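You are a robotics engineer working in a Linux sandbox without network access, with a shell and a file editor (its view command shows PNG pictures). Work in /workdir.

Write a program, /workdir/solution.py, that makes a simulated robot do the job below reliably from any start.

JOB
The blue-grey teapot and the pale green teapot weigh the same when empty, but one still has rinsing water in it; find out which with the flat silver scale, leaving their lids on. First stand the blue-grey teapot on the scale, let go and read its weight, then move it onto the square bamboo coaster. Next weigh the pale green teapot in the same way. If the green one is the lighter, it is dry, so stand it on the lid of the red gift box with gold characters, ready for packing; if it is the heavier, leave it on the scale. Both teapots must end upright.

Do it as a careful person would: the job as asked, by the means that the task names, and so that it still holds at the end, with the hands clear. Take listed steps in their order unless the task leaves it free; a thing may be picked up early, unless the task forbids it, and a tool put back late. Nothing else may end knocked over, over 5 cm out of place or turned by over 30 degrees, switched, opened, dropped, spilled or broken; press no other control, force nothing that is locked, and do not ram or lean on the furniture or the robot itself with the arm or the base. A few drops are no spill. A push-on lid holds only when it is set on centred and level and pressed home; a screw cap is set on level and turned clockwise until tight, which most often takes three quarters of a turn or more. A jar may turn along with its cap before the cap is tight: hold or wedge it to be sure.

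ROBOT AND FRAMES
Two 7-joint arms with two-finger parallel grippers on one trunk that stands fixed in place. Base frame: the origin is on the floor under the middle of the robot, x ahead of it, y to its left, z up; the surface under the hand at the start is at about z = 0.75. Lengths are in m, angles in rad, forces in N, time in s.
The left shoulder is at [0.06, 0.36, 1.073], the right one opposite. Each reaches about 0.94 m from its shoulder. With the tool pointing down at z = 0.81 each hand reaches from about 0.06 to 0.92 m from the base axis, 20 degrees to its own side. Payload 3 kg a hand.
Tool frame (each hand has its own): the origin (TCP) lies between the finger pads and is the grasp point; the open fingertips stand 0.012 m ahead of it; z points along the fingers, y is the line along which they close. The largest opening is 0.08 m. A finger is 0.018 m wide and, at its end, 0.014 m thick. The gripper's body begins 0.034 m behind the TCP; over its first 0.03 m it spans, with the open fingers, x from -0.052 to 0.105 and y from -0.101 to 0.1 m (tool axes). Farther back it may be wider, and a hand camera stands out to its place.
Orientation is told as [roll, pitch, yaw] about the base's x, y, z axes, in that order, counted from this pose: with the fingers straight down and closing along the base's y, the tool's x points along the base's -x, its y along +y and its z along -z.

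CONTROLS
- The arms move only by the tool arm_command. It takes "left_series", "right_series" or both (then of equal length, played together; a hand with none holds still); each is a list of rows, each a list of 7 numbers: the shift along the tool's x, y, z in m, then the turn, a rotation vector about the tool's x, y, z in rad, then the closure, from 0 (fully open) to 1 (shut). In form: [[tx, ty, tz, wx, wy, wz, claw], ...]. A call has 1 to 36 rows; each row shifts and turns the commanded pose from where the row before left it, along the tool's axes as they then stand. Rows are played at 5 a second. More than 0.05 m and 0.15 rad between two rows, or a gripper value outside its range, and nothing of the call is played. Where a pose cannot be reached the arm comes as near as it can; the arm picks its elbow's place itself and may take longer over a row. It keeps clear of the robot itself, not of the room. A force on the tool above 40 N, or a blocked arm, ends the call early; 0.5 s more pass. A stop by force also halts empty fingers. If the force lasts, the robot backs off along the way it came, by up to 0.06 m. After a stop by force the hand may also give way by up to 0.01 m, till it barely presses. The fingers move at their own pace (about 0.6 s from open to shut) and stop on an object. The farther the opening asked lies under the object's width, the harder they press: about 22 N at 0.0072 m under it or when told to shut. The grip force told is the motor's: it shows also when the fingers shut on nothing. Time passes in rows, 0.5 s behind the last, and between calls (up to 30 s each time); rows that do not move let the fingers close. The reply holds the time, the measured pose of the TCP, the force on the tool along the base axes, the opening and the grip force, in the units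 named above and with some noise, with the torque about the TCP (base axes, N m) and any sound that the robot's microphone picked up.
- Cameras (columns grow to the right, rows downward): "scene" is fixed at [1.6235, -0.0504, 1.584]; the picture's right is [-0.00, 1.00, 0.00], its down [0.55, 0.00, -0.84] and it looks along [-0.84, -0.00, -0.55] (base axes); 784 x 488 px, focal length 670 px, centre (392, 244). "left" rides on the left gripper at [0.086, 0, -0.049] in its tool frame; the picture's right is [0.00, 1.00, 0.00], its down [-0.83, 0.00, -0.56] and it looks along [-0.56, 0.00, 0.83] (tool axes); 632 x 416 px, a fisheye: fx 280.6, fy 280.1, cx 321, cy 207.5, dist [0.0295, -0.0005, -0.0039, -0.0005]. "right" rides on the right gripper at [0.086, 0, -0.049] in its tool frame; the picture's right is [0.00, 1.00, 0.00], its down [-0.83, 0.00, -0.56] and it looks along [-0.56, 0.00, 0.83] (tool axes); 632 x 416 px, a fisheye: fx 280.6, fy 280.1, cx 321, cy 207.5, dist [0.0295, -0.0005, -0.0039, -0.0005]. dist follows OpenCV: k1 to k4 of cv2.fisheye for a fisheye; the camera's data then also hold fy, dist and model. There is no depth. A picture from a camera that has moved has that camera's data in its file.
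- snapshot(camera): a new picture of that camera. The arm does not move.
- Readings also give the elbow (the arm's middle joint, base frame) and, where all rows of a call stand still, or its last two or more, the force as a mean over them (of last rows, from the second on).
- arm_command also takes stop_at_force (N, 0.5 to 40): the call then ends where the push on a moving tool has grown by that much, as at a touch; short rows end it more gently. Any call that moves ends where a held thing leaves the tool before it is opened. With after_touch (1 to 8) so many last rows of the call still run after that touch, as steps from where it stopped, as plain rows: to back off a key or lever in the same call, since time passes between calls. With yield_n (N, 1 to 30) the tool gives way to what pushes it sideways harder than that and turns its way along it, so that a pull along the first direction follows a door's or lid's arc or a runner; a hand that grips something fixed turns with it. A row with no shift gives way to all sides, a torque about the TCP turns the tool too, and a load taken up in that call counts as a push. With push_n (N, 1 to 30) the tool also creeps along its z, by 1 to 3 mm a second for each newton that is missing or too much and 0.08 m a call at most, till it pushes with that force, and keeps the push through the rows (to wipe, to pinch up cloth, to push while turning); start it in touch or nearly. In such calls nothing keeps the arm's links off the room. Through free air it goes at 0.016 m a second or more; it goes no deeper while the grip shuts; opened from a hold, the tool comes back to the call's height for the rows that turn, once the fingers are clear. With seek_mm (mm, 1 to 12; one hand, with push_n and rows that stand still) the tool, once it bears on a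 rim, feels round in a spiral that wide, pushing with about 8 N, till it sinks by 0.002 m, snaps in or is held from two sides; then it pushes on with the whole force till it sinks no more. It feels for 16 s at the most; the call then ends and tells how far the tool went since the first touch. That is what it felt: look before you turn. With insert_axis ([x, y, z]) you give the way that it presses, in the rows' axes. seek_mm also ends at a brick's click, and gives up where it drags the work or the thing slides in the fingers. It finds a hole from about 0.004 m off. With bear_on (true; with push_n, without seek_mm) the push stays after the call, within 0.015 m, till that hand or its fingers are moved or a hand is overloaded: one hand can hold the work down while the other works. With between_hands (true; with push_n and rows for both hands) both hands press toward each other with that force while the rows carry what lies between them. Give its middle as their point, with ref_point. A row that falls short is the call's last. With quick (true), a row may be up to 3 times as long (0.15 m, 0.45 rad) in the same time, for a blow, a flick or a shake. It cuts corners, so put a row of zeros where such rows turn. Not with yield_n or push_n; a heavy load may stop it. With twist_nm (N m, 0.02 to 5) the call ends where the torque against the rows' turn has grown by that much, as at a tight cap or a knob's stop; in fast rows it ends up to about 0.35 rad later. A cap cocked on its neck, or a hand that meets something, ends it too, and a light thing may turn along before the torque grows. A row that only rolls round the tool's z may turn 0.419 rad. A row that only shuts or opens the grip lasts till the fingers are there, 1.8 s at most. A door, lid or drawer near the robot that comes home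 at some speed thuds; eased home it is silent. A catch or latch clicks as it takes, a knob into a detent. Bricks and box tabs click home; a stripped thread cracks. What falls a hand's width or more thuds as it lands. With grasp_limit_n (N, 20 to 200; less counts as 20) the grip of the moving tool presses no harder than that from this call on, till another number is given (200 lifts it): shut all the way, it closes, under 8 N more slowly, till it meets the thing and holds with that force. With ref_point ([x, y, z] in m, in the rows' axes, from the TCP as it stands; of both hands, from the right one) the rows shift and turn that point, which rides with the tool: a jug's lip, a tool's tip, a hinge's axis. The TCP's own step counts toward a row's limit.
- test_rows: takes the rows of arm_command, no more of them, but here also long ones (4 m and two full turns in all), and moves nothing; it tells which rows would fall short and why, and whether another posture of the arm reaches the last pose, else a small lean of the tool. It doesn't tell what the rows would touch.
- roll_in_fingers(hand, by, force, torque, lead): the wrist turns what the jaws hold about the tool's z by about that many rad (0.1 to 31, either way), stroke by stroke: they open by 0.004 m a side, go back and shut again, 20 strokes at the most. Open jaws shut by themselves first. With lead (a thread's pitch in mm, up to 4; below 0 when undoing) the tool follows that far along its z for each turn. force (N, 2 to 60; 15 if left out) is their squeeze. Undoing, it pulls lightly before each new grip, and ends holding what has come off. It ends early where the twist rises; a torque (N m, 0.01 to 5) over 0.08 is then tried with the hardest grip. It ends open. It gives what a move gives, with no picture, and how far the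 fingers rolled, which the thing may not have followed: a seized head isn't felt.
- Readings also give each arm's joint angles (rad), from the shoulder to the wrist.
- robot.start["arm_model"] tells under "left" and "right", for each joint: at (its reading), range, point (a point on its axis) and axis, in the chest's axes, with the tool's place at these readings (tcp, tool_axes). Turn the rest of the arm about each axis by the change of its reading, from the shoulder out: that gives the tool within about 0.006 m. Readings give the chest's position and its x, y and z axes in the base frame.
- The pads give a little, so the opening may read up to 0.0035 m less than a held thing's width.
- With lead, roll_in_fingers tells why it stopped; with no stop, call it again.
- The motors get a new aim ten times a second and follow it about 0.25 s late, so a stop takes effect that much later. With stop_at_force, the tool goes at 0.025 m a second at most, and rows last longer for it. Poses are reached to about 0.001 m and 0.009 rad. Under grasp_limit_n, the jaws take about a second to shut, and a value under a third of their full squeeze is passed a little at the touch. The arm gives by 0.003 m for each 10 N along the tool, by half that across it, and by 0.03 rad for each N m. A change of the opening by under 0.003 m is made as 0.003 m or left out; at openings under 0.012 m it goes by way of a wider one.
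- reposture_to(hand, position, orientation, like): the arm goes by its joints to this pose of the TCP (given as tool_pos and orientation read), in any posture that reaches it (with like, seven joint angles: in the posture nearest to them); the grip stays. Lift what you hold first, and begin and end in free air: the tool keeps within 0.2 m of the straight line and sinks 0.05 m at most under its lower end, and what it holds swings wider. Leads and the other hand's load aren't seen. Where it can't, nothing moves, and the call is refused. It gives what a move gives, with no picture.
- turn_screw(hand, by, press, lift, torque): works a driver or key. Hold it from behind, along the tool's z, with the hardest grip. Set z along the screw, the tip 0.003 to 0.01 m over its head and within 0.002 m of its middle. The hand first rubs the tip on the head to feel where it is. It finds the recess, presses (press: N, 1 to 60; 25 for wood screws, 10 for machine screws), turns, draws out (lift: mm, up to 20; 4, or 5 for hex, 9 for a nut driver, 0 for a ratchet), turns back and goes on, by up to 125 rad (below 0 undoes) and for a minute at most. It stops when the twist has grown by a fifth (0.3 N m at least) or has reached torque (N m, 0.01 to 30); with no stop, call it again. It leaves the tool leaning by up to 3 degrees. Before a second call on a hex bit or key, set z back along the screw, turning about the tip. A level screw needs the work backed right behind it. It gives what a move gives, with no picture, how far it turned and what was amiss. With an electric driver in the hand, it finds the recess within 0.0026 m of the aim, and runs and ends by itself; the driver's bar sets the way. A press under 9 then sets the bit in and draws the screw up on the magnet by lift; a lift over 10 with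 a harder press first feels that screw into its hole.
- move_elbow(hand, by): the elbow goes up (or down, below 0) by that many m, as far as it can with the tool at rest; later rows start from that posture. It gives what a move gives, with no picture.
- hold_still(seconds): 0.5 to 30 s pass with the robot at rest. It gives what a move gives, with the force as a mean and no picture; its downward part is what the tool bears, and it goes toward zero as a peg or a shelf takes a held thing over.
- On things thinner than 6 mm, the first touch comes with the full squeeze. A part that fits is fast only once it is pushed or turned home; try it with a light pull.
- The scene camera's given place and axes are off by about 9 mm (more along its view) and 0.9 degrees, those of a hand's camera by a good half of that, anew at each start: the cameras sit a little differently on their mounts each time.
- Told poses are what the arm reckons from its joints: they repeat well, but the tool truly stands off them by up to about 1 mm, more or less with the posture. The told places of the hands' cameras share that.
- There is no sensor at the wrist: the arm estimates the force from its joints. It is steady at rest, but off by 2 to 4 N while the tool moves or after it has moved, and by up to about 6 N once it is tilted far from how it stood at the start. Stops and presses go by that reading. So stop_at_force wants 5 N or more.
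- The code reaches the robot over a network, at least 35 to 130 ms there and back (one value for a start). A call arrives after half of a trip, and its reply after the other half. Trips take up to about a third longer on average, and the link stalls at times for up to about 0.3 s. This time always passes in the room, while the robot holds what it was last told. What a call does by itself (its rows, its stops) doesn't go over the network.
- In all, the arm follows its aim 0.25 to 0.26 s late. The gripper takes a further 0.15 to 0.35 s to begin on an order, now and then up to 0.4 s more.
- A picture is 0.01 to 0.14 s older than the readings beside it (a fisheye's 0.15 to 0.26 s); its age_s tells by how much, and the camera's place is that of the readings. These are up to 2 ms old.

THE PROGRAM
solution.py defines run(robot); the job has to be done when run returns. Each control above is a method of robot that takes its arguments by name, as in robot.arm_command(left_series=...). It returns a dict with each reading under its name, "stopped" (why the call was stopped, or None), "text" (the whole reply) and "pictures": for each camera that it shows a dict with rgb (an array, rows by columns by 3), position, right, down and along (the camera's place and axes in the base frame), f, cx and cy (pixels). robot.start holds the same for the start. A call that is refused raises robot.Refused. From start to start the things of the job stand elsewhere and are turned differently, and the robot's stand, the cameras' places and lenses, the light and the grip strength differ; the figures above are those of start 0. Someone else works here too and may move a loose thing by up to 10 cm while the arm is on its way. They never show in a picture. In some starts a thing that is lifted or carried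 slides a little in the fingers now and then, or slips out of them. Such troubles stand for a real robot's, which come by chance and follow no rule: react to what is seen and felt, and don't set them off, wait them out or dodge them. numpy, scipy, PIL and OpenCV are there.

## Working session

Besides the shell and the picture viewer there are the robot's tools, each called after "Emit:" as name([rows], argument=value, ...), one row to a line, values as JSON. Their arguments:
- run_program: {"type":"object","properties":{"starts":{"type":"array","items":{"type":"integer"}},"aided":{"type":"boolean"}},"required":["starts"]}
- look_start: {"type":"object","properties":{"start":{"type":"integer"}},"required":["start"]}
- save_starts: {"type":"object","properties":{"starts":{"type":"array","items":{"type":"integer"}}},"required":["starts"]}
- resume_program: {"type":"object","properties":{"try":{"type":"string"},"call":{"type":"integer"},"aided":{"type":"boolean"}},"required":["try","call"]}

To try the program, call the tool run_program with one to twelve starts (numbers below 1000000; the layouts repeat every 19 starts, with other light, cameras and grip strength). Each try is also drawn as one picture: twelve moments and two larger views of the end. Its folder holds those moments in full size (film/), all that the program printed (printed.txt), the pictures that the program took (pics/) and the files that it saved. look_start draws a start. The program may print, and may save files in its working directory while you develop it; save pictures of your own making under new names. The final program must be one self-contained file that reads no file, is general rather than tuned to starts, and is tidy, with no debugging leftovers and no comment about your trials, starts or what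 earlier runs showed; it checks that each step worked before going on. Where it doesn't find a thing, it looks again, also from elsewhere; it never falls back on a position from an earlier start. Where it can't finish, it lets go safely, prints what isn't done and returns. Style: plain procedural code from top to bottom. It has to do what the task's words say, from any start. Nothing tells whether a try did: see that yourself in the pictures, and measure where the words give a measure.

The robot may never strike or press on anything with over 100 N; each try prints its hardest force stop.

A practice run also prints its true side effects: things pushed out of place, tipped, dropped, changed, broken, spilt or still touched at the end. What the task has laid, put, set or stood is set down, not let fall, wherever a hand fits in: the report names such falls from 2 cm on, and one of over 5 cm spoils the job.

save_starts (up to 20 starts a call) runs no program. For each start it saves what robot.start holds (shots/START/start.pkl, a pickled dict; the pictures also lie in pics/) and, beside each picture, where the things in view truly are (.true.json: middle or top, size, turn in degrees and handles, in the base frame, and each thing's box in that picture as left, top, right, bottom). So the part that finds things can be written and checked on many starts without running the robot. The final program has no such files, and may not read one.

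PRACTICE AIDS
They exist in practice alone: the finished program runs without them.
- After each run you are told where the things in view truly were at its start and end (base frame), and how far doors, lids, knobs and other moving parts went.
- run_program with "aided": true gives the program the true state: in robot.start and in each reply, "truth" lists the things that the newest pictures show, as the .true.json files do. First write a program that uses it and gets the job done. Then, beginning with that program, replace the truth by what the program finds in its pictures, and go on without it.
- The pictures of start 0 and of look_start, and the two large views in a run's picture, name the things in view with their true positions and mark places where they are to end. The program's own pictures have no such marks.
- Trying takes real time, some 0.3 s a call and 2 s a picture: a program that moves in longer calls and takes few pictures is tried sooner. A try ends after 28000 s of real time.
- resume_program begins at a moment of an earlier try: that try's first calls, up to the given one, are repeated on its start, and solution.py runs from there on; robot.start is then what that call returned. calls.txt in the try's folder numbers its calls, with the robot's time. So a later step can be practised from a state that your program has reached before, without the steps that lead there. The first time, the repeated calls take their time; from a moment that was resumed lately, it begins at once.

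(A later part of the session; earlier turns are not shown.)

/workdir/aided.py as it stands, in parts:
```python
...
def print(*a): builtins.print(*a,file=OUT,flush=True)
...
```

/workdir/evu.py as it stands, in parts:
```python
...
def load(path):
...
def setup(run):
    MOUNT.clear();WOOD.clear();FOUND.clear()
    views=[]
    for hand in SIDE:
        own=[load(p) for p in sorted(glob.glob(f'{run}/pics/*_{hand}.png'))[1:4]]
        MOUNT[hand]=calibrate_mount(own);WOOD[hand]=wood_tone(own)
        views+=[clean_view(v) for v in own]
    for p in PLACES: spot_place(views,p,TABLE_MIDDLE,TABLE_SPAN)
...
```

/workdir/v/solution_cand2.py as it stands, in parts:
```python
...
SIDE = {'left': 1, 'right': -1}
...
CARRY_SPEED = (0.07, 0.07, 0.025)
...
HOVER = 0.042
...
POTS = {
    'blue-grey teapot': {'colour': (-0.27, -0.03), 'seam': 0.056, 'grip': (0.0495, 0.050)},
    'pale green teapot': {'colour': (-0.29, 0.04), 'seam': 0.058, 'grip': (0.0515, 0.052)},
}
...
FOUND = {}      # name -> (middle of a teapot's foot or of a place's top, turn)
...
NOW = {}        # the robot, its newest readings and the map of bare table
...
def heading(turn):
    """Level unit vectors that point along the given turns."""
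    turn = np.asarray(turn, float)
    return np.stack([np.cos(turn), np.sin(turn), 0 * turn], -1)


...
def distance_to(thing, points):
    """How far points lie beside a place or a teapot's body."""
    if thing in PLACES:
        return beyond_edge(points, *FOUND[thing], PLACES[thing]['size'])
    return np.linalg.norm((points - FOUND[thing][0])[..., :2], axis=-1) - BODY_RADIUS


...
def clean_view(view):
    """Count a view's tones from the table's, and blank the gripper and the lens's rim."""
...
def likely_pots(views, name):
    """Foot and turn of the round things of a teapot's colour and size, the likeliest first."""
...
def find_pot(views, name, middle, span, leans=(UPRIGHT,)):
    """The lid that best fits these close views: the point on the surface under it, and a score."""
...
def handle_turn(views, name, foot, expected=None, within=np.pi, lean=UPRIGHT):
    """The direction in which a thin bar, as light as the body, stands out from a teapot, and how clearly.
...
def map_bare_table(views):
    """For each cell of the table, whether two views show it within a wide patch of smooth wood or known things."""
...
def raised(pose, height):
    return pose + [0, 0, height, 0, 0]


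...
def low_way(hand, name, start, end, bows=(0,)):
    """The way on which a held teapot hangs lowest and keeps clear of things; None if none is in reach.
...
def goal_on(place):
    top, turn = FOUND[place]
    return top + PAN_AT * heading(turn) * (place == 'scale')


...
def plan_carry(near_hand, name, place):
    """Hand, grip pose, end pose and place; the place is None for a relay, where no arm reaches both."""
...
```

Emit:
run_program(starts=[136,137,138,139,140,141,142,143,144,145,146,147], aided=false)

```text
start 136: the program ran to its end; ended at 343 s after 171 calls; force stops 0; side effects: green teapot tipped; green teapot lid was pushed out of place; picture: runs/025_start136/film.png
truly, at the start (base frame, m): teapot middle [0.68, 0.019, 0.778], turned -90.0 degrees; tea scale pan top [0.618, 0.17, 0.768], turned -90.0 degrees; bamboo coaster middle [0.439, -0.016, 0.753], turned 83.0 degrees; teapot middle [0.758, -0.34, 0.779], turned -178.0 degrees; small gift box lid middle [0.47, -0.22, 0.837], turned -90.0 degrees; tea scale tare button middle [0.514, 0.115, 0.769], slid to -0.0 (shut 0.0, open 0.002); small gift box middle [0.47, -0.22, 0.798], turned -90.0 degrees; tea scale middle [0.6, 0.17, 0.759], turned -90.0 degrees; teaspoon middle [0.545, 0.29, 0.757], turned 0.0 degrees; tea tin middle [0.655, 0.35, 0.805], turned -90.0 degrees; dial middle [0.53, 0.0, 0.798], turned to 0.0 degrees (shut 0.0, open 355.0); tea timer middle [0.53, 0.0, 0.767], turned -90.0 degrees; clay teapot lid middle [0.681, -0.188, 0.807], turned -90.0 degrees; teapot lid middle [0.68, 0.01, 0.81], turned -20.0 degrees; pressed tea button middle [0.53, -0.475, 0.761], turned -90.0 degrees; clay teapot middle [0.691, -0.19, 0.777], turned 164.0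 degrees
truly, at the end (base frame, m): teapot middle [0.432, -0.012, 0.785], turned -29.0 degrees; tea scale pan top [0.618, 0.17, 0.768], turned -90.0 degrees; bamboo coaster middle [0.439, -0.016, 0.753], turned 83.0 degrees; teapot middle [0.404, 0.178, 0.784], turned 85.0 degrees; small gift box lid middle [0.47, -0.22, 0.837], turned -90.0 degrees; pressed tea button middle [0.53, -0.475, 0.761], turned -90.0 degrees; pressed tea button middle [0.53, -0.505, 0.761], turned -90.0 degrees; tea dish middle [0.53, -0.49, 0.759], turned -90.0 degrees; tasting bowl middle [0.54, -0.64, 0.773], turned -90.0 degrees; small gift box middle [0.47, -0.22, 0.798], turned -90.0 degrees; teapot lid middle [0.378, 0.202, 0.763], turned -65.0 degrees; tea tin middle [0.655, 0.35, 0.805], turned -90.0 degrees; teaspoon middle [0.545, 0.29, 0.757], turned 0.0 degrees; worn gift box lid middle [0.743, -0.503, 0.82], turned -88.0 degrees
truly, parts that move: tea scale tare button slides from 0 (shut) to 2 (open) mm: -0 at the start, -0 to -0 on the way, -0 at the end; dial turns from 0 (shut) to 355 (open) degrees: 0 at the start, 0 to 0 on the way, 0 at the end; travel case lid turns from 0 (shut) to 125 (open) degrees: 3.9 at the start, 3.9 to 3.9 on the way, 3.9 at the end
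The blue-grey teapot weighs 199 g.
The pale green teapot weighs 159 g.
The pale green teapot slipped out of the fingers.
Stopped: I cannot find the pale green teapot upright and with its lid on. Not done: pack it if it is dry; check that the blue-grey teapot is still on the coaster.

start 137: the program ran to its end; ended at 302 s after 141 calls; force stops 0; side effects: none; picture: runs/025_start137/film.png
truly, at the start (base frame, m): teapot middle [0.73, 0.069, 0.778], turned -90.0 degrees; tea scale pan top [0.668, 0.22, 0.768], turned -90.0 degrees; bamboo coaster middle [0.322, 0.242, 0.753], turned -79.0 degrees; teapot middle [0.808, -0.29, 0.779], turned -178.0 degrees; small gift box lid middle [0.52, -0.17, 0.837], turned -90.0 degrees; tea scale tare button middle [0.564, 0.165, 0.769], slid to -0.0 (shut 0.0, open 0.002); tea scale middle [0.65, 0.22, 0.759], turned -90.0 degrees; teaspoon middle [0.595, 0.34, 0.757], turned 0.0 degrees; dial middle [0.58, 0.05, 0.798], turned to 0.0 degrees (shut 0.0, open 355.0); tea tin middle [0.705, 0.4, 0.805], turned -90.0 degrees; tea timer middle [0.58, 0.05, 0.767], turned -90.0 degrees; clay teapot lid middle [0.731, -0.138, 0.807], turned -90.0 degrees; teapot lid middle [0.798, -0.29, 0.812], turned -18.0 degrees; teapot lid middle [0.73, 0.06, 0.81], turned -20.0 degrees; cork stopper middle [0.759, -0.067, 0.816], turned -90.0 degrees; clay teapot middle [0.741, -0.14, 0.777], turned 164.0 degrees
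truly, at the end (base frame, m): teapot middle [0.33, 0.252, 0.785], turned -135.0 degrees; tea scale pan top [0.668, 0.22, 0.768], turned -90.0 degrees; bamboo coaster middle [0.322, 0.242, 0.753], turned -79.0 degrees; teapot middle [0.515, -0.172, 0.879], turned 15.0 degrees; small gift box lid middle [0.52, -0.17, 0.837], turned -90.0 degrees; teapot lid middle [0.324, 0.246, 0.817], turned -65.0 degrees; pressed tea button middle [0.58, -0.455, 0.761], turned -90.0 degrees; pressed tea button middle [0.58, -0.425, 0.761], turned -90.0 degrees; tea dish middle [0.58, -0.44, 0.759], turned -90.0 degrees; tasting bowl middle [0.59, -0.59, 0.773], turned -90.0 degrees; teapot lid middle [0.524, -0.17, 0.912], turned 175.0 degrees; teaspoon middle [0.595, 0.34, 0.757], turned 0.0 degrees; tea tin middle [0.705, 0.4, 0.805], turned -90.0 degrees; small gift box middle [0.52, -0.17, 0.798], turned -90.0 degrees
truly, parts that move: tea scale tare button slides from 0 (shut) to 2 (open) mm: -0 at the start, -0 to -0 on the way, -0 at the end; dial turns from 0 (shut) to 355 (open) degrees: 0 at the start, 0 to 0 on the way, 0 at the end; travel case lid turns from 0 (shut) to 125 (open) degrees: 3.9 at the start, 3.9 to 3.9 on the way, 3.9 at the end
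The blue-grey teapot weighs 199 g.
The pale green teapot weighs 159 g.
The pale green teapot is dry and stands on the gift box.

start 138: the program ran to its end; ended at 356 s after 165 calls; force stops 0; side effects: none; picture: runs/025_start138/film.png
truly, at the start (base frame, m): teapot middle [0.73, 0.119, 0.778], turned -90.0 degrees; tea scale pan top [0.668, 0.27, 0.768], turned -90.0 degrees; bamboo coaster middle [0.411, 0.041, 0.753], turned 153.0 degrees; teapot middle [0.808, -0.24, 0.779], turned -178.0 degrees; small gift box lid middle [0.52, -0.12, 0.837], turned -90.0 degrees; small gift box middle [0.52, -0.12, 0.798], turned -90.0 degrees; pressed tea button middle [0.58, -0.375, 0.761], turned -90.0 degrees; tea dish middle [0.58, -0.39, 0.759], turned -90.0 degrees; pressed tea button middle [0.58, -0.405, 0.761], turned -90.0 degrees; tea scale tare button middle [0.564, 0.215, 0.769], slid to -0.0 (shut 0.0, open 0.002); dial middle [0.58, 0.1, 0.798], turned to 0.0 degrees (shut 0.0, open 355.0); clay teapot lid middle [0.731, -0.088, 0.807], turned -90.0 degrees; tea scale middle [0.65, 0.27, 0.759], turned -90.0 degrees; clay teapot middle [0.741, -0.09, 0.777], turned 164.0 degrees; tea timer middle [0.58, 0.1, 0.767], turned -90.0 degrees; teapot lid middle [0.798, -0.24, 0.812], turned -18.0 degrees
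truly, at the end (base frame, m): teapot middle [0.401, 0.039, 0.785], turned 15.0 degrees; tea scale pan top [0.668, 0.27, 0.768], turned -90.0 degrees; bamboo coaster middle [0.411, 0.041, 0.753], turned 153.0 degrees; teapot middle [0.51, -0.12, 0.879], turned 0.0 degrees; small gift box lid middle [0.52, -0.12, 0.837], turned -90.0 degrees; tasting bowl middle [0.59, -0.54, 0.773], turned -90.0 degrees; pressed tea button middle [0.58, -0.405, 0.761], turned -90.0 degrees; tea dish middle [0.58, -0.39, 0.759], turned -90.0 degrees; pressed tea button middle [0.58, -0.375, 0.761], turned -90.0 degrees; teaspoon middle [0.595, 0.39, 0.757], turned 0.0 degrees; teapot lid middle [0.519, -0.12, 0.912], turned 159.0 degrees; tea tin middle [0.705, 0.45, 0.805], turned -90.0 degrees; tea scale tare button middle [0.564, 0.215, 0.769], slid to -0.0 (shut 0.0, open 0.002); tea scale middle [0.65, 0.27, 0.759], turned -90.0 degrees
truly, parts that move: tea scale tare button slides from 0 (shut) to 2 (open) mm: -0 at the start, -0 to -0 on the way, -0 at the end; dial turns from 0 (shut) to 355 (open) degrees: 0 at the start, 0 to 0 on the way, 0 at the end; travel case lid turns from 0 (shut) to 125 (open) degrees: 3.9 at the start, 3.9 to 3.9 on the way, 3.9 at the end
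The blue-grey teapot weighs 199 g.
The pale green teapot weighs 159 g.
The pale green teapot is dry and stands on the gift box.

start 139: the program ran to its end; ended at 361 s after 166 calls; force stops 0; side effects: none; picture: runs/025_start139/film.png
truly, at the start (base frame, m): teapot middle [0.73, 0.119, 0.778], turned -90.0 degrees; tea scale pan top [0.668, 0.27, 0.768], turned -90.0 degrees; bamboo coaster middle [0.295, 0.194, 0.753], turned 172.0 degrees; teapot middle [0.808, -0.24, 0.779], turned -178.0 degrees; small gift box lid middle [0.52, -0.12, 0.837], turned -90.0 degrees; tea scale tare button middle [0.564, 0.215, 0.769], slid to -0.0 (shut 0.0, open 0.002); tea scale middle [0.65, 0.27, 0.759], turned -90.0 degrees; teaspoon middle [0.595, 0.39, 0.757], turned 0.0 degrees; tea tin middle [0.705, 0.45, 0.805], turned -90.0 degrees; dial middle [0.58, 0.1, 0.798], turned to 0.0 degrees (shut 0.0, open 355.0); teapot lid middle [0.73, 0.11, 0.81], turned -20.0 degrees; tea timer middle [0.58, 0.1, 0.767], turned -90.0 degrees; clay teapot lid middle [0.731, -0.088, 0.807], turned -90.0 degrees; teapot lid middle [0.798, -0.24, 0.812], turned -18.0 degrees; cork stopper middle [0.759, -0.017, 0.816], turned -90.0 degrees; clay teapot middle [0.741, -0.09, 0.777], turned 164.0 degrees
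truly, at the end (base frame, m): teapot middle [0.306, 0.2, 0.785], turned -150.0 degrees; tea scale pan top [0.668, 0.27, 0.768], turned -90.0 degrees; bamboo coaster middle [0.295, 0.194, 0.753], turned 172.0 degrees; teapot middle [0.487, -0.121, 0.879], turned 0.0 degrees; small gift box lid middle [0.52, -0.12, 0.837], turned -90.0 degrees; tasting bowl middle [0.59, -0.54, 0.773], turned -90.0 degrees; pressed tea button middle [0.58, -0.405, 0.761], turned -90.0 degrees; tea dish middle [0.58, -0.39, 0.759], turned -90.0 degrees; pressed tea button middle [0.58, -0.375, 0.761], turned -90.0 degrees; teapot lid middle [0.299, 0.195, 0.817], turned -80.0 degrees; teaspoon middle [0.595, 0.39, 0.757], turned 0.0 degrees; teapot lid middle [0.497, -0.121, 0.912], turned 159.0 degrees; tea tin middle [0.705, 0.45, 0.805], turned -90.0 degrees; tea scale tare button middle [0.564, 0.215, 0.769], slid to -0.0 (shut 0.0, open 0.002); tea scale middle [0.65, 0.27, 0.759], turned -90.0 degrees
truly, parts that move: tea scale tare button slides from 0 (shut) to 2 (open) mm: -0 at the start, -0 to -0 on the way, -0 at the end; dial turns from 0 (shut) to 355 (open) degrees: 0 at the start, 0 to 0 on the way, 0 at the end; travel case lid turns from 0 (shut) to 125 (open) degrees: 3.9 at the start, 3.9 to 3.9 on the way, 3.9 at the end
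The blue-grey teapot weighs 199 g.
The pale green teapot weighs 159 g.
The pale green teapot is dry and stands on the gift box.

start 140: the program ran to its end; ended at 350 s after 164 calls; force stops 0; side effects: none; picture: runs/025_start140/film.png
truly, at the start (base frame, m): teapot middle [0.73, 0.119, 0.778], turned -90.0 degrees; tea scale pan top [0.668, 0.27, 0.768], turned -90.0 degrees; bamboo coaster middle [0.35, 0.043, 0.753], turned -75.0 degrees; teapot middle [0.808, -0.24, 0.779], turned -178.0 degrees; small gift box lid middle [0.52, -0.12, 0.837], turned -90.0 degrees; small gift box middle [0.52, -0.12, 0.798], turned -90.0 degrees; clay teapot lid middle [0.731, -0.088, 0.807], turned -90.0 degrees; pressed tea button middle [0.58, -0.375, 0.761], turned -90.0 degrees; tea dish middle [0.58, -0.39, 0.759], turned -90.0 degrees; pressed tea button middle [0.58, -0.405, 0.761], turned -90.0 degrees; clay teapot middle [0.741, -0.09, 0.777], turned 164.0 degrees; teapot lid middle [0.798, -0.24, 0.812], turned -18.0 degrees; tea scale tare button middle [0.564, 0.215, 0.769], slid to -0.0 (shut 0.0, open 0.002); tea scale middle [0.65, 0.27, 0.759], turned -90.0 degrees; cork stopper middle [0.759, -0.017, 0.816], turned -90.0 degrees; teaspoon middle [0.595, 0.39, 0.757], turned 0.0 degrees
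truly, at the end (base frame, m): teapot middle [0.351, 0.051, 0.785], turned -90.0 degrees; tea scale pan top [0.668, 0.27, 0.768], turned -90.0 degrees; bamboo coaster middle [0.35, 0.043, 0.753], turned -75.0 degrees; teapot middle [0.514, -0.119, 0.879], turned 0.0 degrees; small gift box lid middle [0.52, -0.12, 0.837], turned -90.0 degrees; tasting bowl middle [0.59, -0.54, 0.773], turned -90.0 degrees; pressed tea button middle [0.58, -0.405, 0.761], turned -90.0 degrees; tea dish middle [0.58, -0.39, 0.759], turned -90.0 degrees; pressed tea button middle [0.58, -0.375, 0.761], turned -90.0 degrees; teaspoon middle [0.595, 0.39, 0.757], turned 0.0 degrees; teapot lid middle [0.523, -0.119, 0.912], turned 159.0 degrees; tea tin middle [0.705, 0.45, 0.805], turned -90.0 degrees; tea scale tare button middle [0.564, 0.215, 0.769], slid to -0.0 (shut 0.0, open 0.002); tea scale middle [0.65, 0.27, 0.759], turned -90.0 degrees
truly, parts that move: tea scale tare button slides from 0 (shut) to 2 (open) mm: -0 at the start, -0 to -0 on the way, -0 at the end; dial turns from 0 (shut) to 355 (open) degrees: 0 at the start, 0 to 0 on the way, 0 at the end; travel case lid turns from 0 (shut) to 125 (open) degrees: 3.9 at the start, 3.9 to 3.9 on the way, 3.9 at the end
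The blue-grey teapot weighs 199 g.
The pale green teapot weighs 159 g.
The pale green teapot is dry and stands on the gift box.

start 141: the program ran to its end; ended at 326 s after 145 calls; force stops 0; side effects: none; picture: runs/025_start141/film.png
truly, at the start (base frame, m): teapot middle [0.73, 0.019, 0.778], turned -90.0 degrees; tea scale pan top [0.668, 0.17, 0.768], turned -90.0 degrees; bamboo coaster middle [0.269, -0.04, 0.753], turned 71.0 degrees; teapot middle [0.808, -0.34, 0.779], turned -178.0 degrees; small gift box lid middle [0.52, -0.22, 0.837], turned -90.0 degrees; small gift box middle [0.52, -0.22, 0.798], turned -90.0 degrees; tea tin middle [0.705, 0.35, 0.805], turned -90.0 degrees; clay teapot lid middle [0.731, -0.188, 0.807], turned -90.0 degrees; teaspoon middle [0.595, 0.29, 0.757], turned 0.0 degrees; tea scale middle [0.65, 0.17, 0.759], turned -90.0 degrees; teapot lid middle [0.798, -0.34, 0.812], turned -18.0 degrees; tea scale tare button middle [0.564, 0.115, 0.769], slid to -0.0 (shut 0.0, open 0.002); clay teapot middle [0.741, -0.19, 0.777], turned 164.0 degrees; pressed tea button middle [0.58, -0.475, 0.761], turned -90.0 degrees; cork stopper middle [0.759, -0.117, 0.816], turned -90.0 degrees; tea dish middle [0.58, -0.49, 0.759], turned -90.0 degrees
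truly, at the end (base frame, m): teapot middle [0.279, -0.04, 0.785], turned -165.0 degrees; tea scale pan top [0.668, 0.17, 0.768], turned -90.0 degrees; bamboo coaster middle [0.269, -0.04, 0.753], turned 71.0 degrees; teapot middle [0.512, -0.223, 0.879], turned 16.0 degrees; small gift box lid middle [0.52, -0.22, 0.837], turned -90.0 degrees; teapot lid middle [0.521, -0.22, 0.912], turned 175.0 degrees; pressed tea button middle [0.58, -0.475, 0.761], turned -90.0 degrees; pressed tea button middle [0.58, -0.505, 0.761], turned -90.0 degrees; tea dish middle [0.58, -0.49, 0.759], turned -90.0 degrees; tasting bowl middle [0.59, -0.64, 0.773], turned -90.0 degrees; small gift box middle [0.52, -0.22, 0.798], turned -90.0 degrees; teaspoon middle [0.595, 0.29, 0.757], turned 0.0 degrees; tea tin middle [0.705, 0.35, 0.805], turned -90.0 degrees
truly, parts that move: tea scale tare button slides from 0 (shut) to 2 (open) mm: -0 at the start, -0 to -0 on the way, -0 at the end; dial turns from 0 (shut) to 355 (open) degrees: 0 at the start, 0 to 0 on the way, 0 at the end; travel case lid turns from 0 (shut) to 125 (open) degrees: 3.9 at the start, 3.9 to 3.9 on the way, 3.9 at the end
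The blue-grey teapot weighs 199 g.
The pale green teapot weighs 159 g.
The pale green teapot is dry and stands on the gift box.

start 142: the program ran to its end; ended at 361 s after 164 calls; force stops 0; side effects: none; picture: runs/025_start142/film.png
truly, at the start (base frame, m): teapot middle [0.73, 0.119, 0.778], turned -90.0 degrees; tea scale pan top [0.668, 0.27, 0.768], turned -90.0 degrees; bamboo coaster middle [0.375, 0.052, 0.753], turned 18.0 degrees; teapot middle [0.808, -0.24, 0.779], turned -178.0 degrees; small gift box lid middle [0.52, -0.12, 0.837], turned -90.0 degrees; teapot lid middle [0.798, -0.24, 0.812], turned -18.0 degrees; worn gift box lid middle [0.793, -0.402, 0.82], turned -88.0 degrees; clay teapot lid middle [0.731, -0.087, 0.807], turned -90.0 degrees; pressed tea button middle [0.58, -0.375, 0.761], turned -90.0 degrees; tea dish middle [0.58, -0.39, 0.759], turned -90.0 degrees; pressed tea button middle [0.58, -0.405, 0.761], turned -90.0 degrees; small gift box middle [0.52, -0.12, 0.798], turned -90.0 degrees; clay teapot middle [0.741, -0.09, 0.777], turned 164.0 degrees; tea scale middle [0.65, 0.27, 0.759], turned -90.0 degrees; tea scale tare button middle [0.564, 0.215, 0.769], slid to -0.0 (shut 0.0, open 0.002); tea cup middle [0.812, -0.144, 0.767], turned -90.0 degrees
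truly, at the end (base frame, m): teapot middle [0.368, 0.059, 0.785], turned -45.0 degrees; tea scale pan top [0.668, 0.27, 0.768], turned -90.0 degrees; bamboo coaster middle [0.375, 0.052, 0.753], turned 18.0 degrees; teapot middle [0.509, -0.12, 0.879], turned 0.0 degrees; small gift box lid middle [0.52, -0.12, 0.837], turned -90.0 degrees; tasting bowl middle [0.59, -0.54, 0.773], turned -90.0 degrees; pressed tea button middle [0.58, -0.405, 0.761], turned -90.0 degrees; tea dish middle [0.58, -0.39, 0.759], turned -90.0 degrees; pressed tea button middle [0.58, -0.375, 0.761], turned -90.0 degrees; teaspoon middle [0.595, 0.39, 0.757], turned 0.0 degrees; teapot lid middle [0.519, -0.12, 0.912], turned 159.0 degrees; tea tin middle [0.705, 0.45, 0.805], turned -90.0 degrees; tea scale tare button middle [0.564, 0.215, 0.769], slid to -0.0 (shut 0.0, open 0.002); tea scale middle [0.65, 0.27, 0.759], turned -90.0 degrees
truly, parts that move: tea scale tare button slides from 0 (shut) to 2 (open) mm: -0 at the start, -0 to -0 on the way, -0 at the end; dial turns from 0 (shut) to 355 (open) degrees: 0 at the start, 0 to 0 on the way, 0 at the end; travel case lid turns from 0 (shut) to 125 (open) degrees: 3.9 at the start, 3.9 to 3.9 on the way, 3.9 at the end
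The blue-grey teapot weighs 199 g.
The pale green teapot weighs 159 g.
The pale green teapot is dry and stands on the gift box.

start 143: the program ran to its end; ended at 343 s after 163 calls; force stops 0; side effects: none; picture: runs/025_start143/film.png
truly, at the start (base frame, m): teapot middle [0.73, 0.119, 0.778], turned -90.0 degrees; tea scale pan top [0.668, 0.27, 0.768], turned -90.0 degrees; bamboo coaster middle [0.429, 0.246, 0.753], turned -148.0 degrees; teapot middle [0.808, -0.24, 0.779], turned -178.0 degrees; small gift box lid middle [0.52, -0.12, 0.837], turned -90.0 degrees; tea scale tare button middle [0.564, 0.215, 0.769], slid to -0.0 (shut 0.0, open 0.002); clay teapot lid middle [0.731, -0.088, 0.807], turned -90.0 degrees; dial middle [0.58, 0.1, 0.798], turned to 0.0 degrees (shut 0.0, open 355.0); teapot lid middle [0.798, -0.24, 0.812], turned -18.0 degrees; clay teapot middle [0.741, -0.09, 0.777], turned 164.0 degrees; cork stopper middle [0.759, -0.017, 0.816], turned -90.0 degrees; small gift box middle [0.52, -0.12, 0.798], turned -90.0 degrees; tea timer middle [0.58, 0.1, 0.767], turned -90.0 degrees; tea scale middle [0.65, 0.27, 0.759], turned -90.0 degrees; tea cup middle [0.812, -0.144, 0.767], turned -90.0 degrees; teaspoon middle [0.595, 0.39, 0.757], turned 0.0 degrees
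truly, at the end (base frame, m): teapot middle [0.419, 0.245, 0.785], turned 0.0 degrees; tea scale pan top [0.668, 0.27, 0.768], turned -90.0 degrees; bamboo coaster middle [0.429, 0.246, 0.753], turned -148.0 degrees; teapot middle [0.51, -0.12, 0.879], turned 0.0 degrees; small gift box lid middle [0.52, -0.12, 0.837], turned -90.0 degrees; teapot lid middle [0.428, 0.245, 0.817], turned 70.0 degrees; tasting bowl middle [0.59, -0.54, 0.773], turned -90.0 degrees; pressed tea button middle [0.58, -0.405, 0.761], turned -90.0 degrees; tea dish middle [0.58, -0.39, 0.759], turned -90.0 degrees; pressed tea button middle [0.58, -0.375, 0.761], turned -90.0 degrees; teaspoon middle [0.595, 0.39, 0.757], turned 0.0 degrees; teapot lid middle [0.52, -0.12, 0.912], turned 160.0 degrees; tea tin middle [0.705, 0.45, 0.805], turned -90.0 degrees; tea scale tare button middle [0.564, 0.215, 0.769], slid to -0.0 (shut 0.0, open 0.002); tea scale middle [0.65, 0.27, 0.759], turned -90.0 degrees
truly, parts that move: tea scale tare button slides from 0 (shut) to 2 (open) mm: -0 at the start, -0 to -0 on the way, -0 at the end; dial turns from 0 (shut) to 355 (open) degrees: 0 at the start, 0 to 0 on the way, 0 at the end; travel case lid turns from 0 (shut) to 125 (open) degrees: 3.9 at the start, 3.9 to 3.9 on the way, 3.9 at the end
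The blue-grey teapot weighs 199 g.
The pale green teapot weighs 159 g.
The pale green teapot is dry and stands on the gift box.

start 144: the program ran to its end; ended at 307 s after 147 calls; force stops 0; side effects: none; picture: runs/025_start144/film.png
truly, at the start (base frame, m): teapot middle [0.73, 0.069, 0.778], turned -90.0 degrees; tea scale pan top [0.668, 0.22, 0.768], turned -90.0 degrees; bamboo coaster middle [0.408, 0.256, 0.753], turned -173.0 degrees; teapot middle [0.808, -0.29, 0.779], turned -178.0 degrees; small gift box lid middle [0.52, -0.17, 0.837], turned -90.0 degrees; small gift box middle [0.52, -0.17, 0.798], turned -90.0 degrees; tea scale tare button middle [0.564, 0.165, 0.769], slid to -0.0 (shut 0.0, open 0.002); dial middle [0.58, 0.05, 0.798], turned to 0.0 degrees (shut 0.0, open 355.0); tea scale middle [0.65, 0.22, 0.759], turned -90.0 degrees; teaspoon middle [0.595, 0.34, 0.757], turned 0.0 degrees; clay teapot lid middle [0.731, -0.138, 0.807], turned -90.0 degrees; tea timer middle [0.58, 0.05, 0.767], turned -90.0 degrees; tea tin middle [0.705, 0.4, 0.805], turned -90.0 degrees; teapot lid middle [0.73, 0.06, 0.81], turned -20.0 degrees; clay teapot middle [0.741, -0.14, 0.777], turned 164.0 degrees; pressed tea button middle [0.58, -0.425, 0.761], turned -90.0 degrees
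truly, at the end (base frame, m): teapot middle [0.399, 0.265, 0.785], turned -45.0 degrees; tea scale pan top [0.668, 0.22, 0.768], turned -90.0 degrees; bamboo coaster middle [0.408, 0.256, 0.753], turned -173.0 degrees; teapot middle [0.511, -0.173, 0.879], turned 15.0 degrees; small gift box lid middle [0.52, -0.17, 0.837], turned -90.0 degrees; teapot lid middle [0.406, 0.259, 0.817], turned 26.0 degrees; pressed tea button middle [0.58, -0.455, 0.761], turned -90.0 degrees; pressed tea button middle [0.58, -0.425, 0.761], turned -90.0 degrees; tea dish middle [0.58, -0.44, 0.759], turned -90.0 degrees; tasting bowl middle [0.59, -0.59, 0.773], turned -90.0 degrees; teapot lid middle [0.52, -0.17, 0.912], turned 175.0 degrees; teaspoon middle [0.595, 0.34, 0.757], turned 0.0 degrees; tea tin middle [0.705, 0.4, 0.805], turned -90.0 degrees; small gift box middle [0.52, -0.17, 0.798], turned -90.0 degrees
truly, parts that move: tea scale tare button slides from 0 (shut) to 2 (open) mm: -0 at the start, -0 to -0 on the way, -0 at the end; dial turns from 0 (shut) to 355 (open) degrees: 0 at the start, 0 to 0 on the way, 0 at the end; travel case lid turns from 0 (shut) to 125 (open) degrees: 3.9 at the start, 3.9 to 3.9 on the way, 3.9 at the end
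The blue-grey teapot weighs 199 g.
The pale green teapot weighs 159 g.
The pale green teapot is dry and stands on the gift box.

start 145: the program ran to its end; ended at 374 s after 171 calls; force stops 0; side effects: none; picture: runs/025_start145/film.png
truly, at the start (base frame, m): teapot middle [0.73, 0.019, 0.778], turned -90.0 degrees; tea scale pan top [0.668, 0.17, 0.768], turned -90.0 degrees; bamboo coaster middle [0.268, 0.037, 0.753], turned 118.0 degrees; teapot middle [0.808, -0.34, 0.779], turned -178.0 degrees; small gift box lid middle [0.52, -0.22, 0.837], turned -90.0 degrees; tea scale tare button middle [0.564, 0.115, 0.769], slid to -0.0 (shut 0.0, open 0.002); small gift box middle [0.52, -0.22, 0.798], turned -90.0 degrees; dial middle [0.58, 0.0, 0.798], turned to 0.0 degrees (shut 0.0, open 355.0); tea scale middle [0.65, 0.17, 0.759], turned -90.0 degrees; tea timer middle [0.58, 0.0, 0.767], turned -90.0 degrees; teaspoon middle [0.595, 0.29, 0.757], turned 0.0 degrees; teapot lid middle [0.73, 0.01, 0.81], turned -20.0 degrees; clay teapot lid middle [0.731, -0.188, 0.807], turned -90.0 degrees; pressed tea button middle [0.58, -0.475, 0.761], turned -90.0 degrees; tea dish middle [0.58, -0.49, 0.759], turned -90.0 degrees; clay teapot middle [0.741, -0.19, 0.777], turned 164.0 degrees
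truly, at the end (base frame, m): teapot middle [0.281, 0.035, 0.785], turned -180.0 degrees; tea scale pan top [0.668, 0.17, 0.768], turned -90.0 degrees; bamboo coaster middle [0.268, 0.037, 0.753], turned 118.0 degrees; teapot middle [0.528, -0.229, 0.879], turned 105.0 degrees; small gift box lid middle [0.52, -0.22, 0.837], turned -90.0 degrees; teapot lid middle [0.526, -0.222, 0.912], turned -109.0 degrees; pressed tea button middle [0.58, -0.475, 0.761], turned -90.0 degrees; pressed tea button middle [0.58, -0.505, 0.761], turned -90.0 degrees; tea dish middle [0.58, -0.49, 0.759], turned -90.0 degrees; tasting bowl middle [0.59, -0.64, 0.773], turned -90.0 degrees; small gift box middle [0.52, -0.22, 0.798], turned -90.0 degrees; teaspoon middle [0.595, 0.29, 0.757], turned 0.0 degrees; tea tin middle [0.705, 0.35, 0.805], turned -90.0 degrees
truly, parts that move: tea scale tare button slides from 0 (shut) to 2 (open) mm: -0 at the start, -0 to -0 on the way, -0 at the end; dial turns from 0 (shut) to 355 (open) degrees: 0 at the start, 0 to 0 on the way, 0 at the end; travel case lid turns from 0 (shut) to 125 (open) degrees: 3.9 at the start, 3.9 to 3.9 on the way, 3.9 at the end
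The blue-grey teapot weighs 199 g.
The pale green teapot slipped out of the fingers.
The pale green teapot weighs 159 g.
The pale green teapot is dry and stands on the gift box.

start 146: the program ran to its end; ended at 361 s after 168 calls; force stops 0; side effects: none; picture: runs/025_start146/film.png
truly, at the start (base frame, m): teapot middle [0.78, 0.069, 0.778], turned -90.0 degrees; tea scale pan top [0.718, 0.22, 0.768], turned -90.0 degrees; bamboo coaster middle [0.351, 0.205, 0.753], turned -179.0 degrees; teapot middle [0.858, -0.29, 0.779], turned -178.0 degrees; small gift box lid middle [0.57, -0.17, 0.837], turned -90.0 degrees; tea scale tare button middle [0.614, 0.165, 0.769], slid to -0.0 (shut 0.0, open 0.002); dial middle [0.63, 0.05, 0.798], turned to 0.0 degrees (shut 0.0, open 355.0); small gift box middle [0.57, -0.17, 0.798], turned -90.0 degrees; tea scale middle [0.7, 0.22, 0.759], turned -90.0 degrees; teaspoon middle [0.645, 0.34, 0.757], turned 0.0 degrees; tea timer middle [0.63, 0.05, 0.767], turned -90.0 degrees; clay teapot lid middle [0.781, -0.137, 0.807], turned -90.0 degrees; tea tin middle [0.755, 0.4, 0.805], turned -90.0 degrees; cork stopper middle [0.81, -0.066, 0.816], turned -90.0 degrees; teapot lid middle [0.78, 0.06, 0.81], turned -19.0 degrees; clay teapot middle [0.791, -0.14, 0.777], turned 164.0 degrees
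truly, at the end (base frame, m): teapot middle [0.36, 0.212, 0.785], turned -135.0 degrees; tea scale pan top [0.718, 0.22, 0.768], turned -90.0 degrees; bamboo coaster middle [0.351, 0.205, 0.753], turned -179.0 degrees; teapot middle [0.545, -0.17, 0.879], turned 0.0 degrees; small gift box lid middle [0.57, -0.17, 0.837], turned -90.0 degrees; teapot lid middle [0.354, 0.206, 0.817], turned -64.0 degrees; pressed tea button middle [0.63, -0.455, 0.761], turned -90.0 degrees; teapot lid middle [0.555, -0.17, 0.912], turned 160.0 degrees; pressed tea button middle [0.63, -0.425, 0.761], turned -90.0 degrees; tea dish middle [0.63, -0.44, 0.759], turned -90.0 degrees; tasting bowl middle [0.64, -0.59, 0.773], turned -90.0 degrees; teaspoon middle [0.645, 0.34, 0.757], turned 0.0 degrees
truly, parts that move: tea scale tare button slides from 0 (shut) to 2 (open) mm: -0 at the start, -0 to -0 on the way, -0 at the end; dial turns from 0 (shut) to 355 (open) degrees: 0 at the start, 0 to 0 on the way, 0 at the end; travel case lid turns from 0 (shut) to 125 (open) degrees: 3.9 at the start, 3.9 to 3.9 on the way, 3.9 at the end
The blue-grey teapot weighs 199 g.
The pale green teapot weighs 159 g.
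The pale green teapot is dry and stands on the gift box.

start 147: the program ran to its end; ended at 285 s after 141 calls; force stops 0; side effects: none; picture: runs/025_start147/film.png
truly, at the start (base frame, m): teapot middle [0.73, 0.069, 0.778], turned -90.0 degrees; tea scale pan top [0.668, 0.22, 0.768], turned -90.0 degrees; bamboo coaster middle [0.423, 0.274, 0.753], turned -112.0 degrees; teapot middle [0.808, -0.29, 0.779], turned -178.0 degrees; small gift box lid middle [0.52, -0.17, 0.837], turned -90.0 degrees; clay teapot lid middle [0.731, -0.137, 0.807], turned -90.0 degrees; small gift box middle [0.52, -0.17, 0.798], turned -90.0 degrees; cork stopper middle [0.76, -0.066, 0.816], turned -90.0 degrees; clay teapot middle [0.741, -0.14, 0.777], turned 164.0 degrees; tea caddy middle [0.76, -0.066, 0.782], turned -90.0 degrees; teapot lid middle [0.798, -0.29, 0.812], turned -18.0 degrees; dial middle [0.58, 0.05, 0.798], turned to 0.0 degrees (shut 0.0, open 355.0); teaspoon middle [0.595, 0.34, 0.757], turned 0.0 degrees; tea scale tare button middle [0.564, 0.165, 0.769], slid to -0.0 (shut 0.0, open 0.002); tea cup middle [0.812, -0.194, 0.767], turned -90.0 degrees; tea scale middle [0.65, 0.22, 0.759], turned -90.0 degrees
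truly, at the end (base frame, m): teapot middle [0.41, 0.272, 0.785], turned 0.0 degrees; tea scale pan top [0.668, 0.22, 0.768], turned -90.0 degrees; bamboo coaster middle [0.423, 0.274, 0.753], turned -111.0 degrees; teapot middle [0.51, -0.172, 0.879], turned 15.0 degrees; small gift box lid middle [0.52, -0.17, 0.837], turned -90.0 degrees; teapot lid middle [0.419, 0.272, 0.817], turned 71.0 degrees; pressed tea button middle [0.58, -0.455, 0.761], turned -90.0 degrees; pressed tea button middle [0.58, -0.425, 0.761], turned -90.0 degrees; tea dish middle [0.58, -0.44, 0.759], turned -90.0 degrees; tasting bowl middle [0.59, -0.59, 0.773], turned -90.0 degrees; teapot lid middle [0.519, -0.17, 0.912], turned 175.0 degrees; teaspoon middle [0.595, 0.34, 0.757], turned 0.0 degrees; tea tin middle [0.705, 0.4, 0.805], turned -90.0 degrees; small gift box middle [0.52, -0.17, 0.798], turned -90.0 degrees
truly, parts that move: dial turns from 0 (shut) to 355 (open) degrees: 0 at the start, 0 to 0 on the way, 0 at the end; tea scale tare button slides from 0 (shut) to 2 (open) mm: -0 at the start, -0 to -0 on the way, -0 at the end; travel case lid turns from 0 (shut) to 125 (open) degrees: 3.9 at the start, 3.9 to 3.9 on the way, 3.9 at the end
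The blue-grey teapot weighs 199 g.
The pale green teapot weighs 159 g.
The pale green teapot is dry and stands on the gift box.
```

```bash
cd /workdir; sed -n 118,150p runs/025_start136/calls.txt | awk '{printf "%s@%s:%s ", $1,$2,substr($4,1,4)}'; ls runs/025_start136/pics | grep png | tail -24 | tr '\n' ' '
```

```text
118@240.5:snap 119@243.9:arm_ 120@244.9:hold 121@245.0:snap 122@247.2:arm_ 123@249.2:arm_ 124@251.8:arm_ 125@254.2:arm_ 126@255.9:arm_ 127@259.8:arm_ 128@261.8:arm_ 129@264.0:arm_ 130@267.0:arm_ 131@268.0:hold 132@268.1:snap 133@272.5:arm_ 134@273.6:hold 135@273.6:snap 136@276.4:arm_ 137@277.5:hold 138@277.6:snap 139@290.5:arm_ 140@291.5:hold 141@291.6:snap 142@295.5:arm_ 143@296.6:hold 144@296.7:snap 145@301.2:arm_ 146@302.3:hold 147@302.4:snap 148@304.6:arm_ 149@305.6:hold 150@305.7:snap 096_left.png 100_left.png 105_right.png 108_right.png 121_right.png 129_right.png 132_right.png 136_right.png 139_right.png 144_left.png 147_left.png 160_left.png 163_left.png 166_left.png 170_left.png 173_left.png 176_left.png 179_left.png 183_left.png 187_right.png 190_right.png 193_right.png 198_left.png 201_left.png 
```

View /workdir/runs/025_start136/film.png

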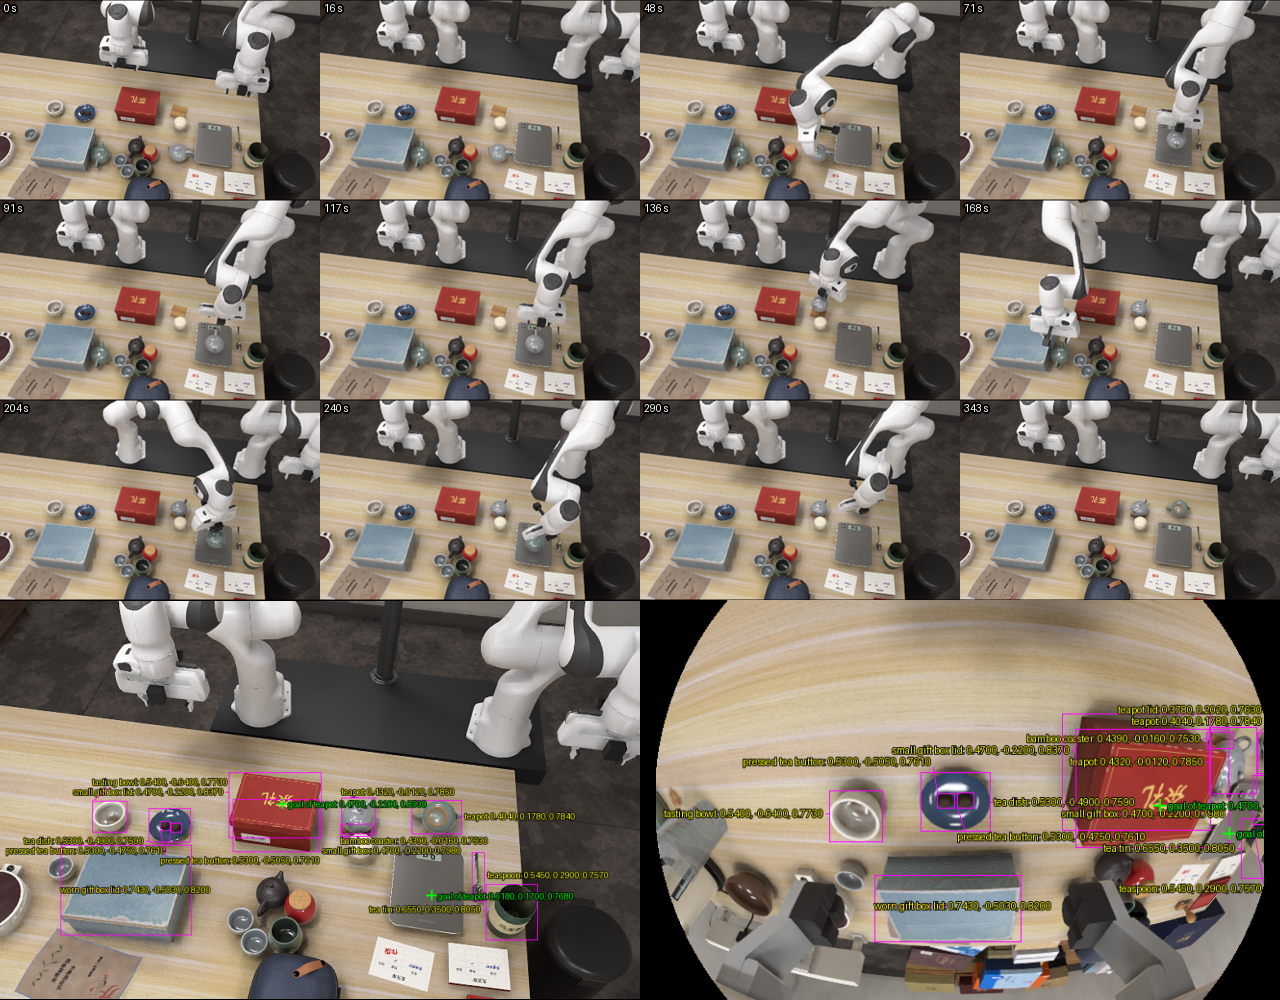

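```bash
cd /workdir && python - <<'E'
from PIL import Image, ImageDraw
names=['147','160','163','166']
sheet=Image.new('RGB',(2*632,2*416))
for i,n in enumerate(names):
    im=Image.open(f'runs/025_start136/pics/{n}_left.png').convert('RGB').resize((632,416))
    ImageDraw.Draw(im).text((3,3),n,fill=(255,0,0))
    sheet.paste(im,((i%2)*632,(i//2)*416))
sheet.save('v/a.png')
E
cat > why136.py <<'E'
from evu import *
run='runs/025_start136';setup(run)
views=[clean_view(load(p)) for h in SIDE for p in sorted(glob.glob(f'{run}/pics/*_{h}.png'))[1:4]]
B,G=POTS
for n in POTS: FOUND[n]=likely_pots(views,n)[0]
NOW['bare']=map_bare_table(views)
FOUND[B]=np.array([.439,-.016,.757]),np.radians(151)
v=clean_view(load(f'{run}/pics/147_left.png'));f,s=find_pot([v],G,goal_on('scale'),.05);FOUND[G]=f,handle_turn([v],G,f)[0];print(FOUND[G])
hand,start,end,place=plan_carry('left',G,'gift box');print(hand,start.round(3),end.round(3),place)
way=low_way(hand,G,start,raised(end,HOVER),np.linspace(-.36,.36,19))
feet=way[:,:3]-POTS[G]['grip'][0]*heading(way[:,3])-[0,0,.052]
t=np.r_[0,np.cumsum(np.linalg.norm(np.diff(way[:,:3],axis=0)/CARRY_SPEED,axis=1))]
for k in range(0,len(way),4): print('%.1f'%t[k],feet[k].round(3),'edge %.3f'%distance_to('scale',feet[k]))
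E
python why136.py
```

```text
(array([0.612, 0.168, 0.768]), np.float64(3.6826447217080354))
left [0.568 0.141 0.82  3.683 0.   ] [ 0.425 -0.233  0.902  3.403  0.   ] gift box
0.0 [0.612 0.168 0.768] edge -0.083
1.3 [0.574 0.163 0.787] edge -0.078
2.0 [0.526 0.156 0.787] edge -0.036
2.7 [0.48  0.148 0.787] edge 0.010
3.3 [0.438 0.138 0.787] edge 0.052
3.9 [0.4   0.127 0.787] edge 0.090
4.4 [0.367 0.115 0.787] edge 0.123
4.8 [0.338 0.1   0.787] edge 0.152
5.2 [0.316 0.083 0.787] edge 0.174
5.6 [0.299 0.064 0.787] edge 0.191
5.9 [0.289 0.042 0.787] edge 0.201
6.3 [0.285 0.018 0.787] edge 0.205
6.7 [ 0.29  -0.009  0.787] edge 0.200
8.7 [ 0.303 -0.04   0.834] edge 0.187
10.0 [ 0.324 -0.073  0.858] edge 0.166
11.6 [ 0.355 -0.11   0.883] edge 0.196
12.4 [ 0.395 -0.151  0.883] edge 0.237
13.7 [ 0.446 -0.196  0.868] edge 0.282
```

View /workdir/v/a.png

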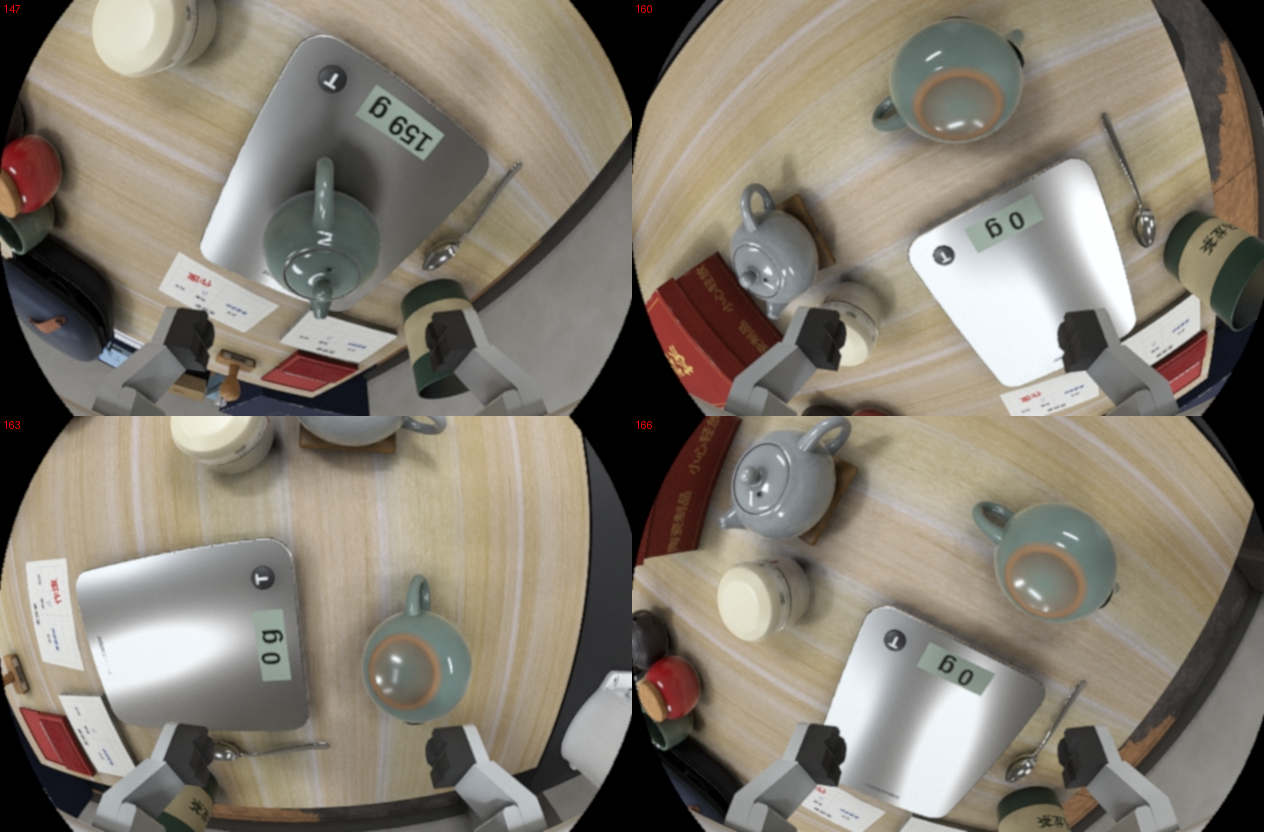

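```bash
cd /workdir && md5sum solution.py runs/025_start147/solution.py runs/024_start102/solution.py && grep -n -i -E "open\(|pickle|truth|debug|aided|trial|todo|sleep" solution.py; grep -n "^import\|^from" solution.py; wc -l solution.py; grep -c slipped runs/02[45]_*/printed.txt | grep -v ":0"
```

```text
7fa687e089a59d5c56d830b1e029431a  solution.py
7fa687e089a59d5c56d830b1e029431a  runs/025_start147/solution.py
7fa687e089a59d5c56d830b1e029431a  runs/024_start102/solution.py
6:import itertools
8:import cv2
9:import numpy as np
10:from scipy.optimize import least_squares
11:from scipy.spatial.transform import Rotation
963 solution.py
runs/024_start102/printed.txt:2
runs/025_start136/printed.txt:1
runs/025_start145/printed.txt:1
```

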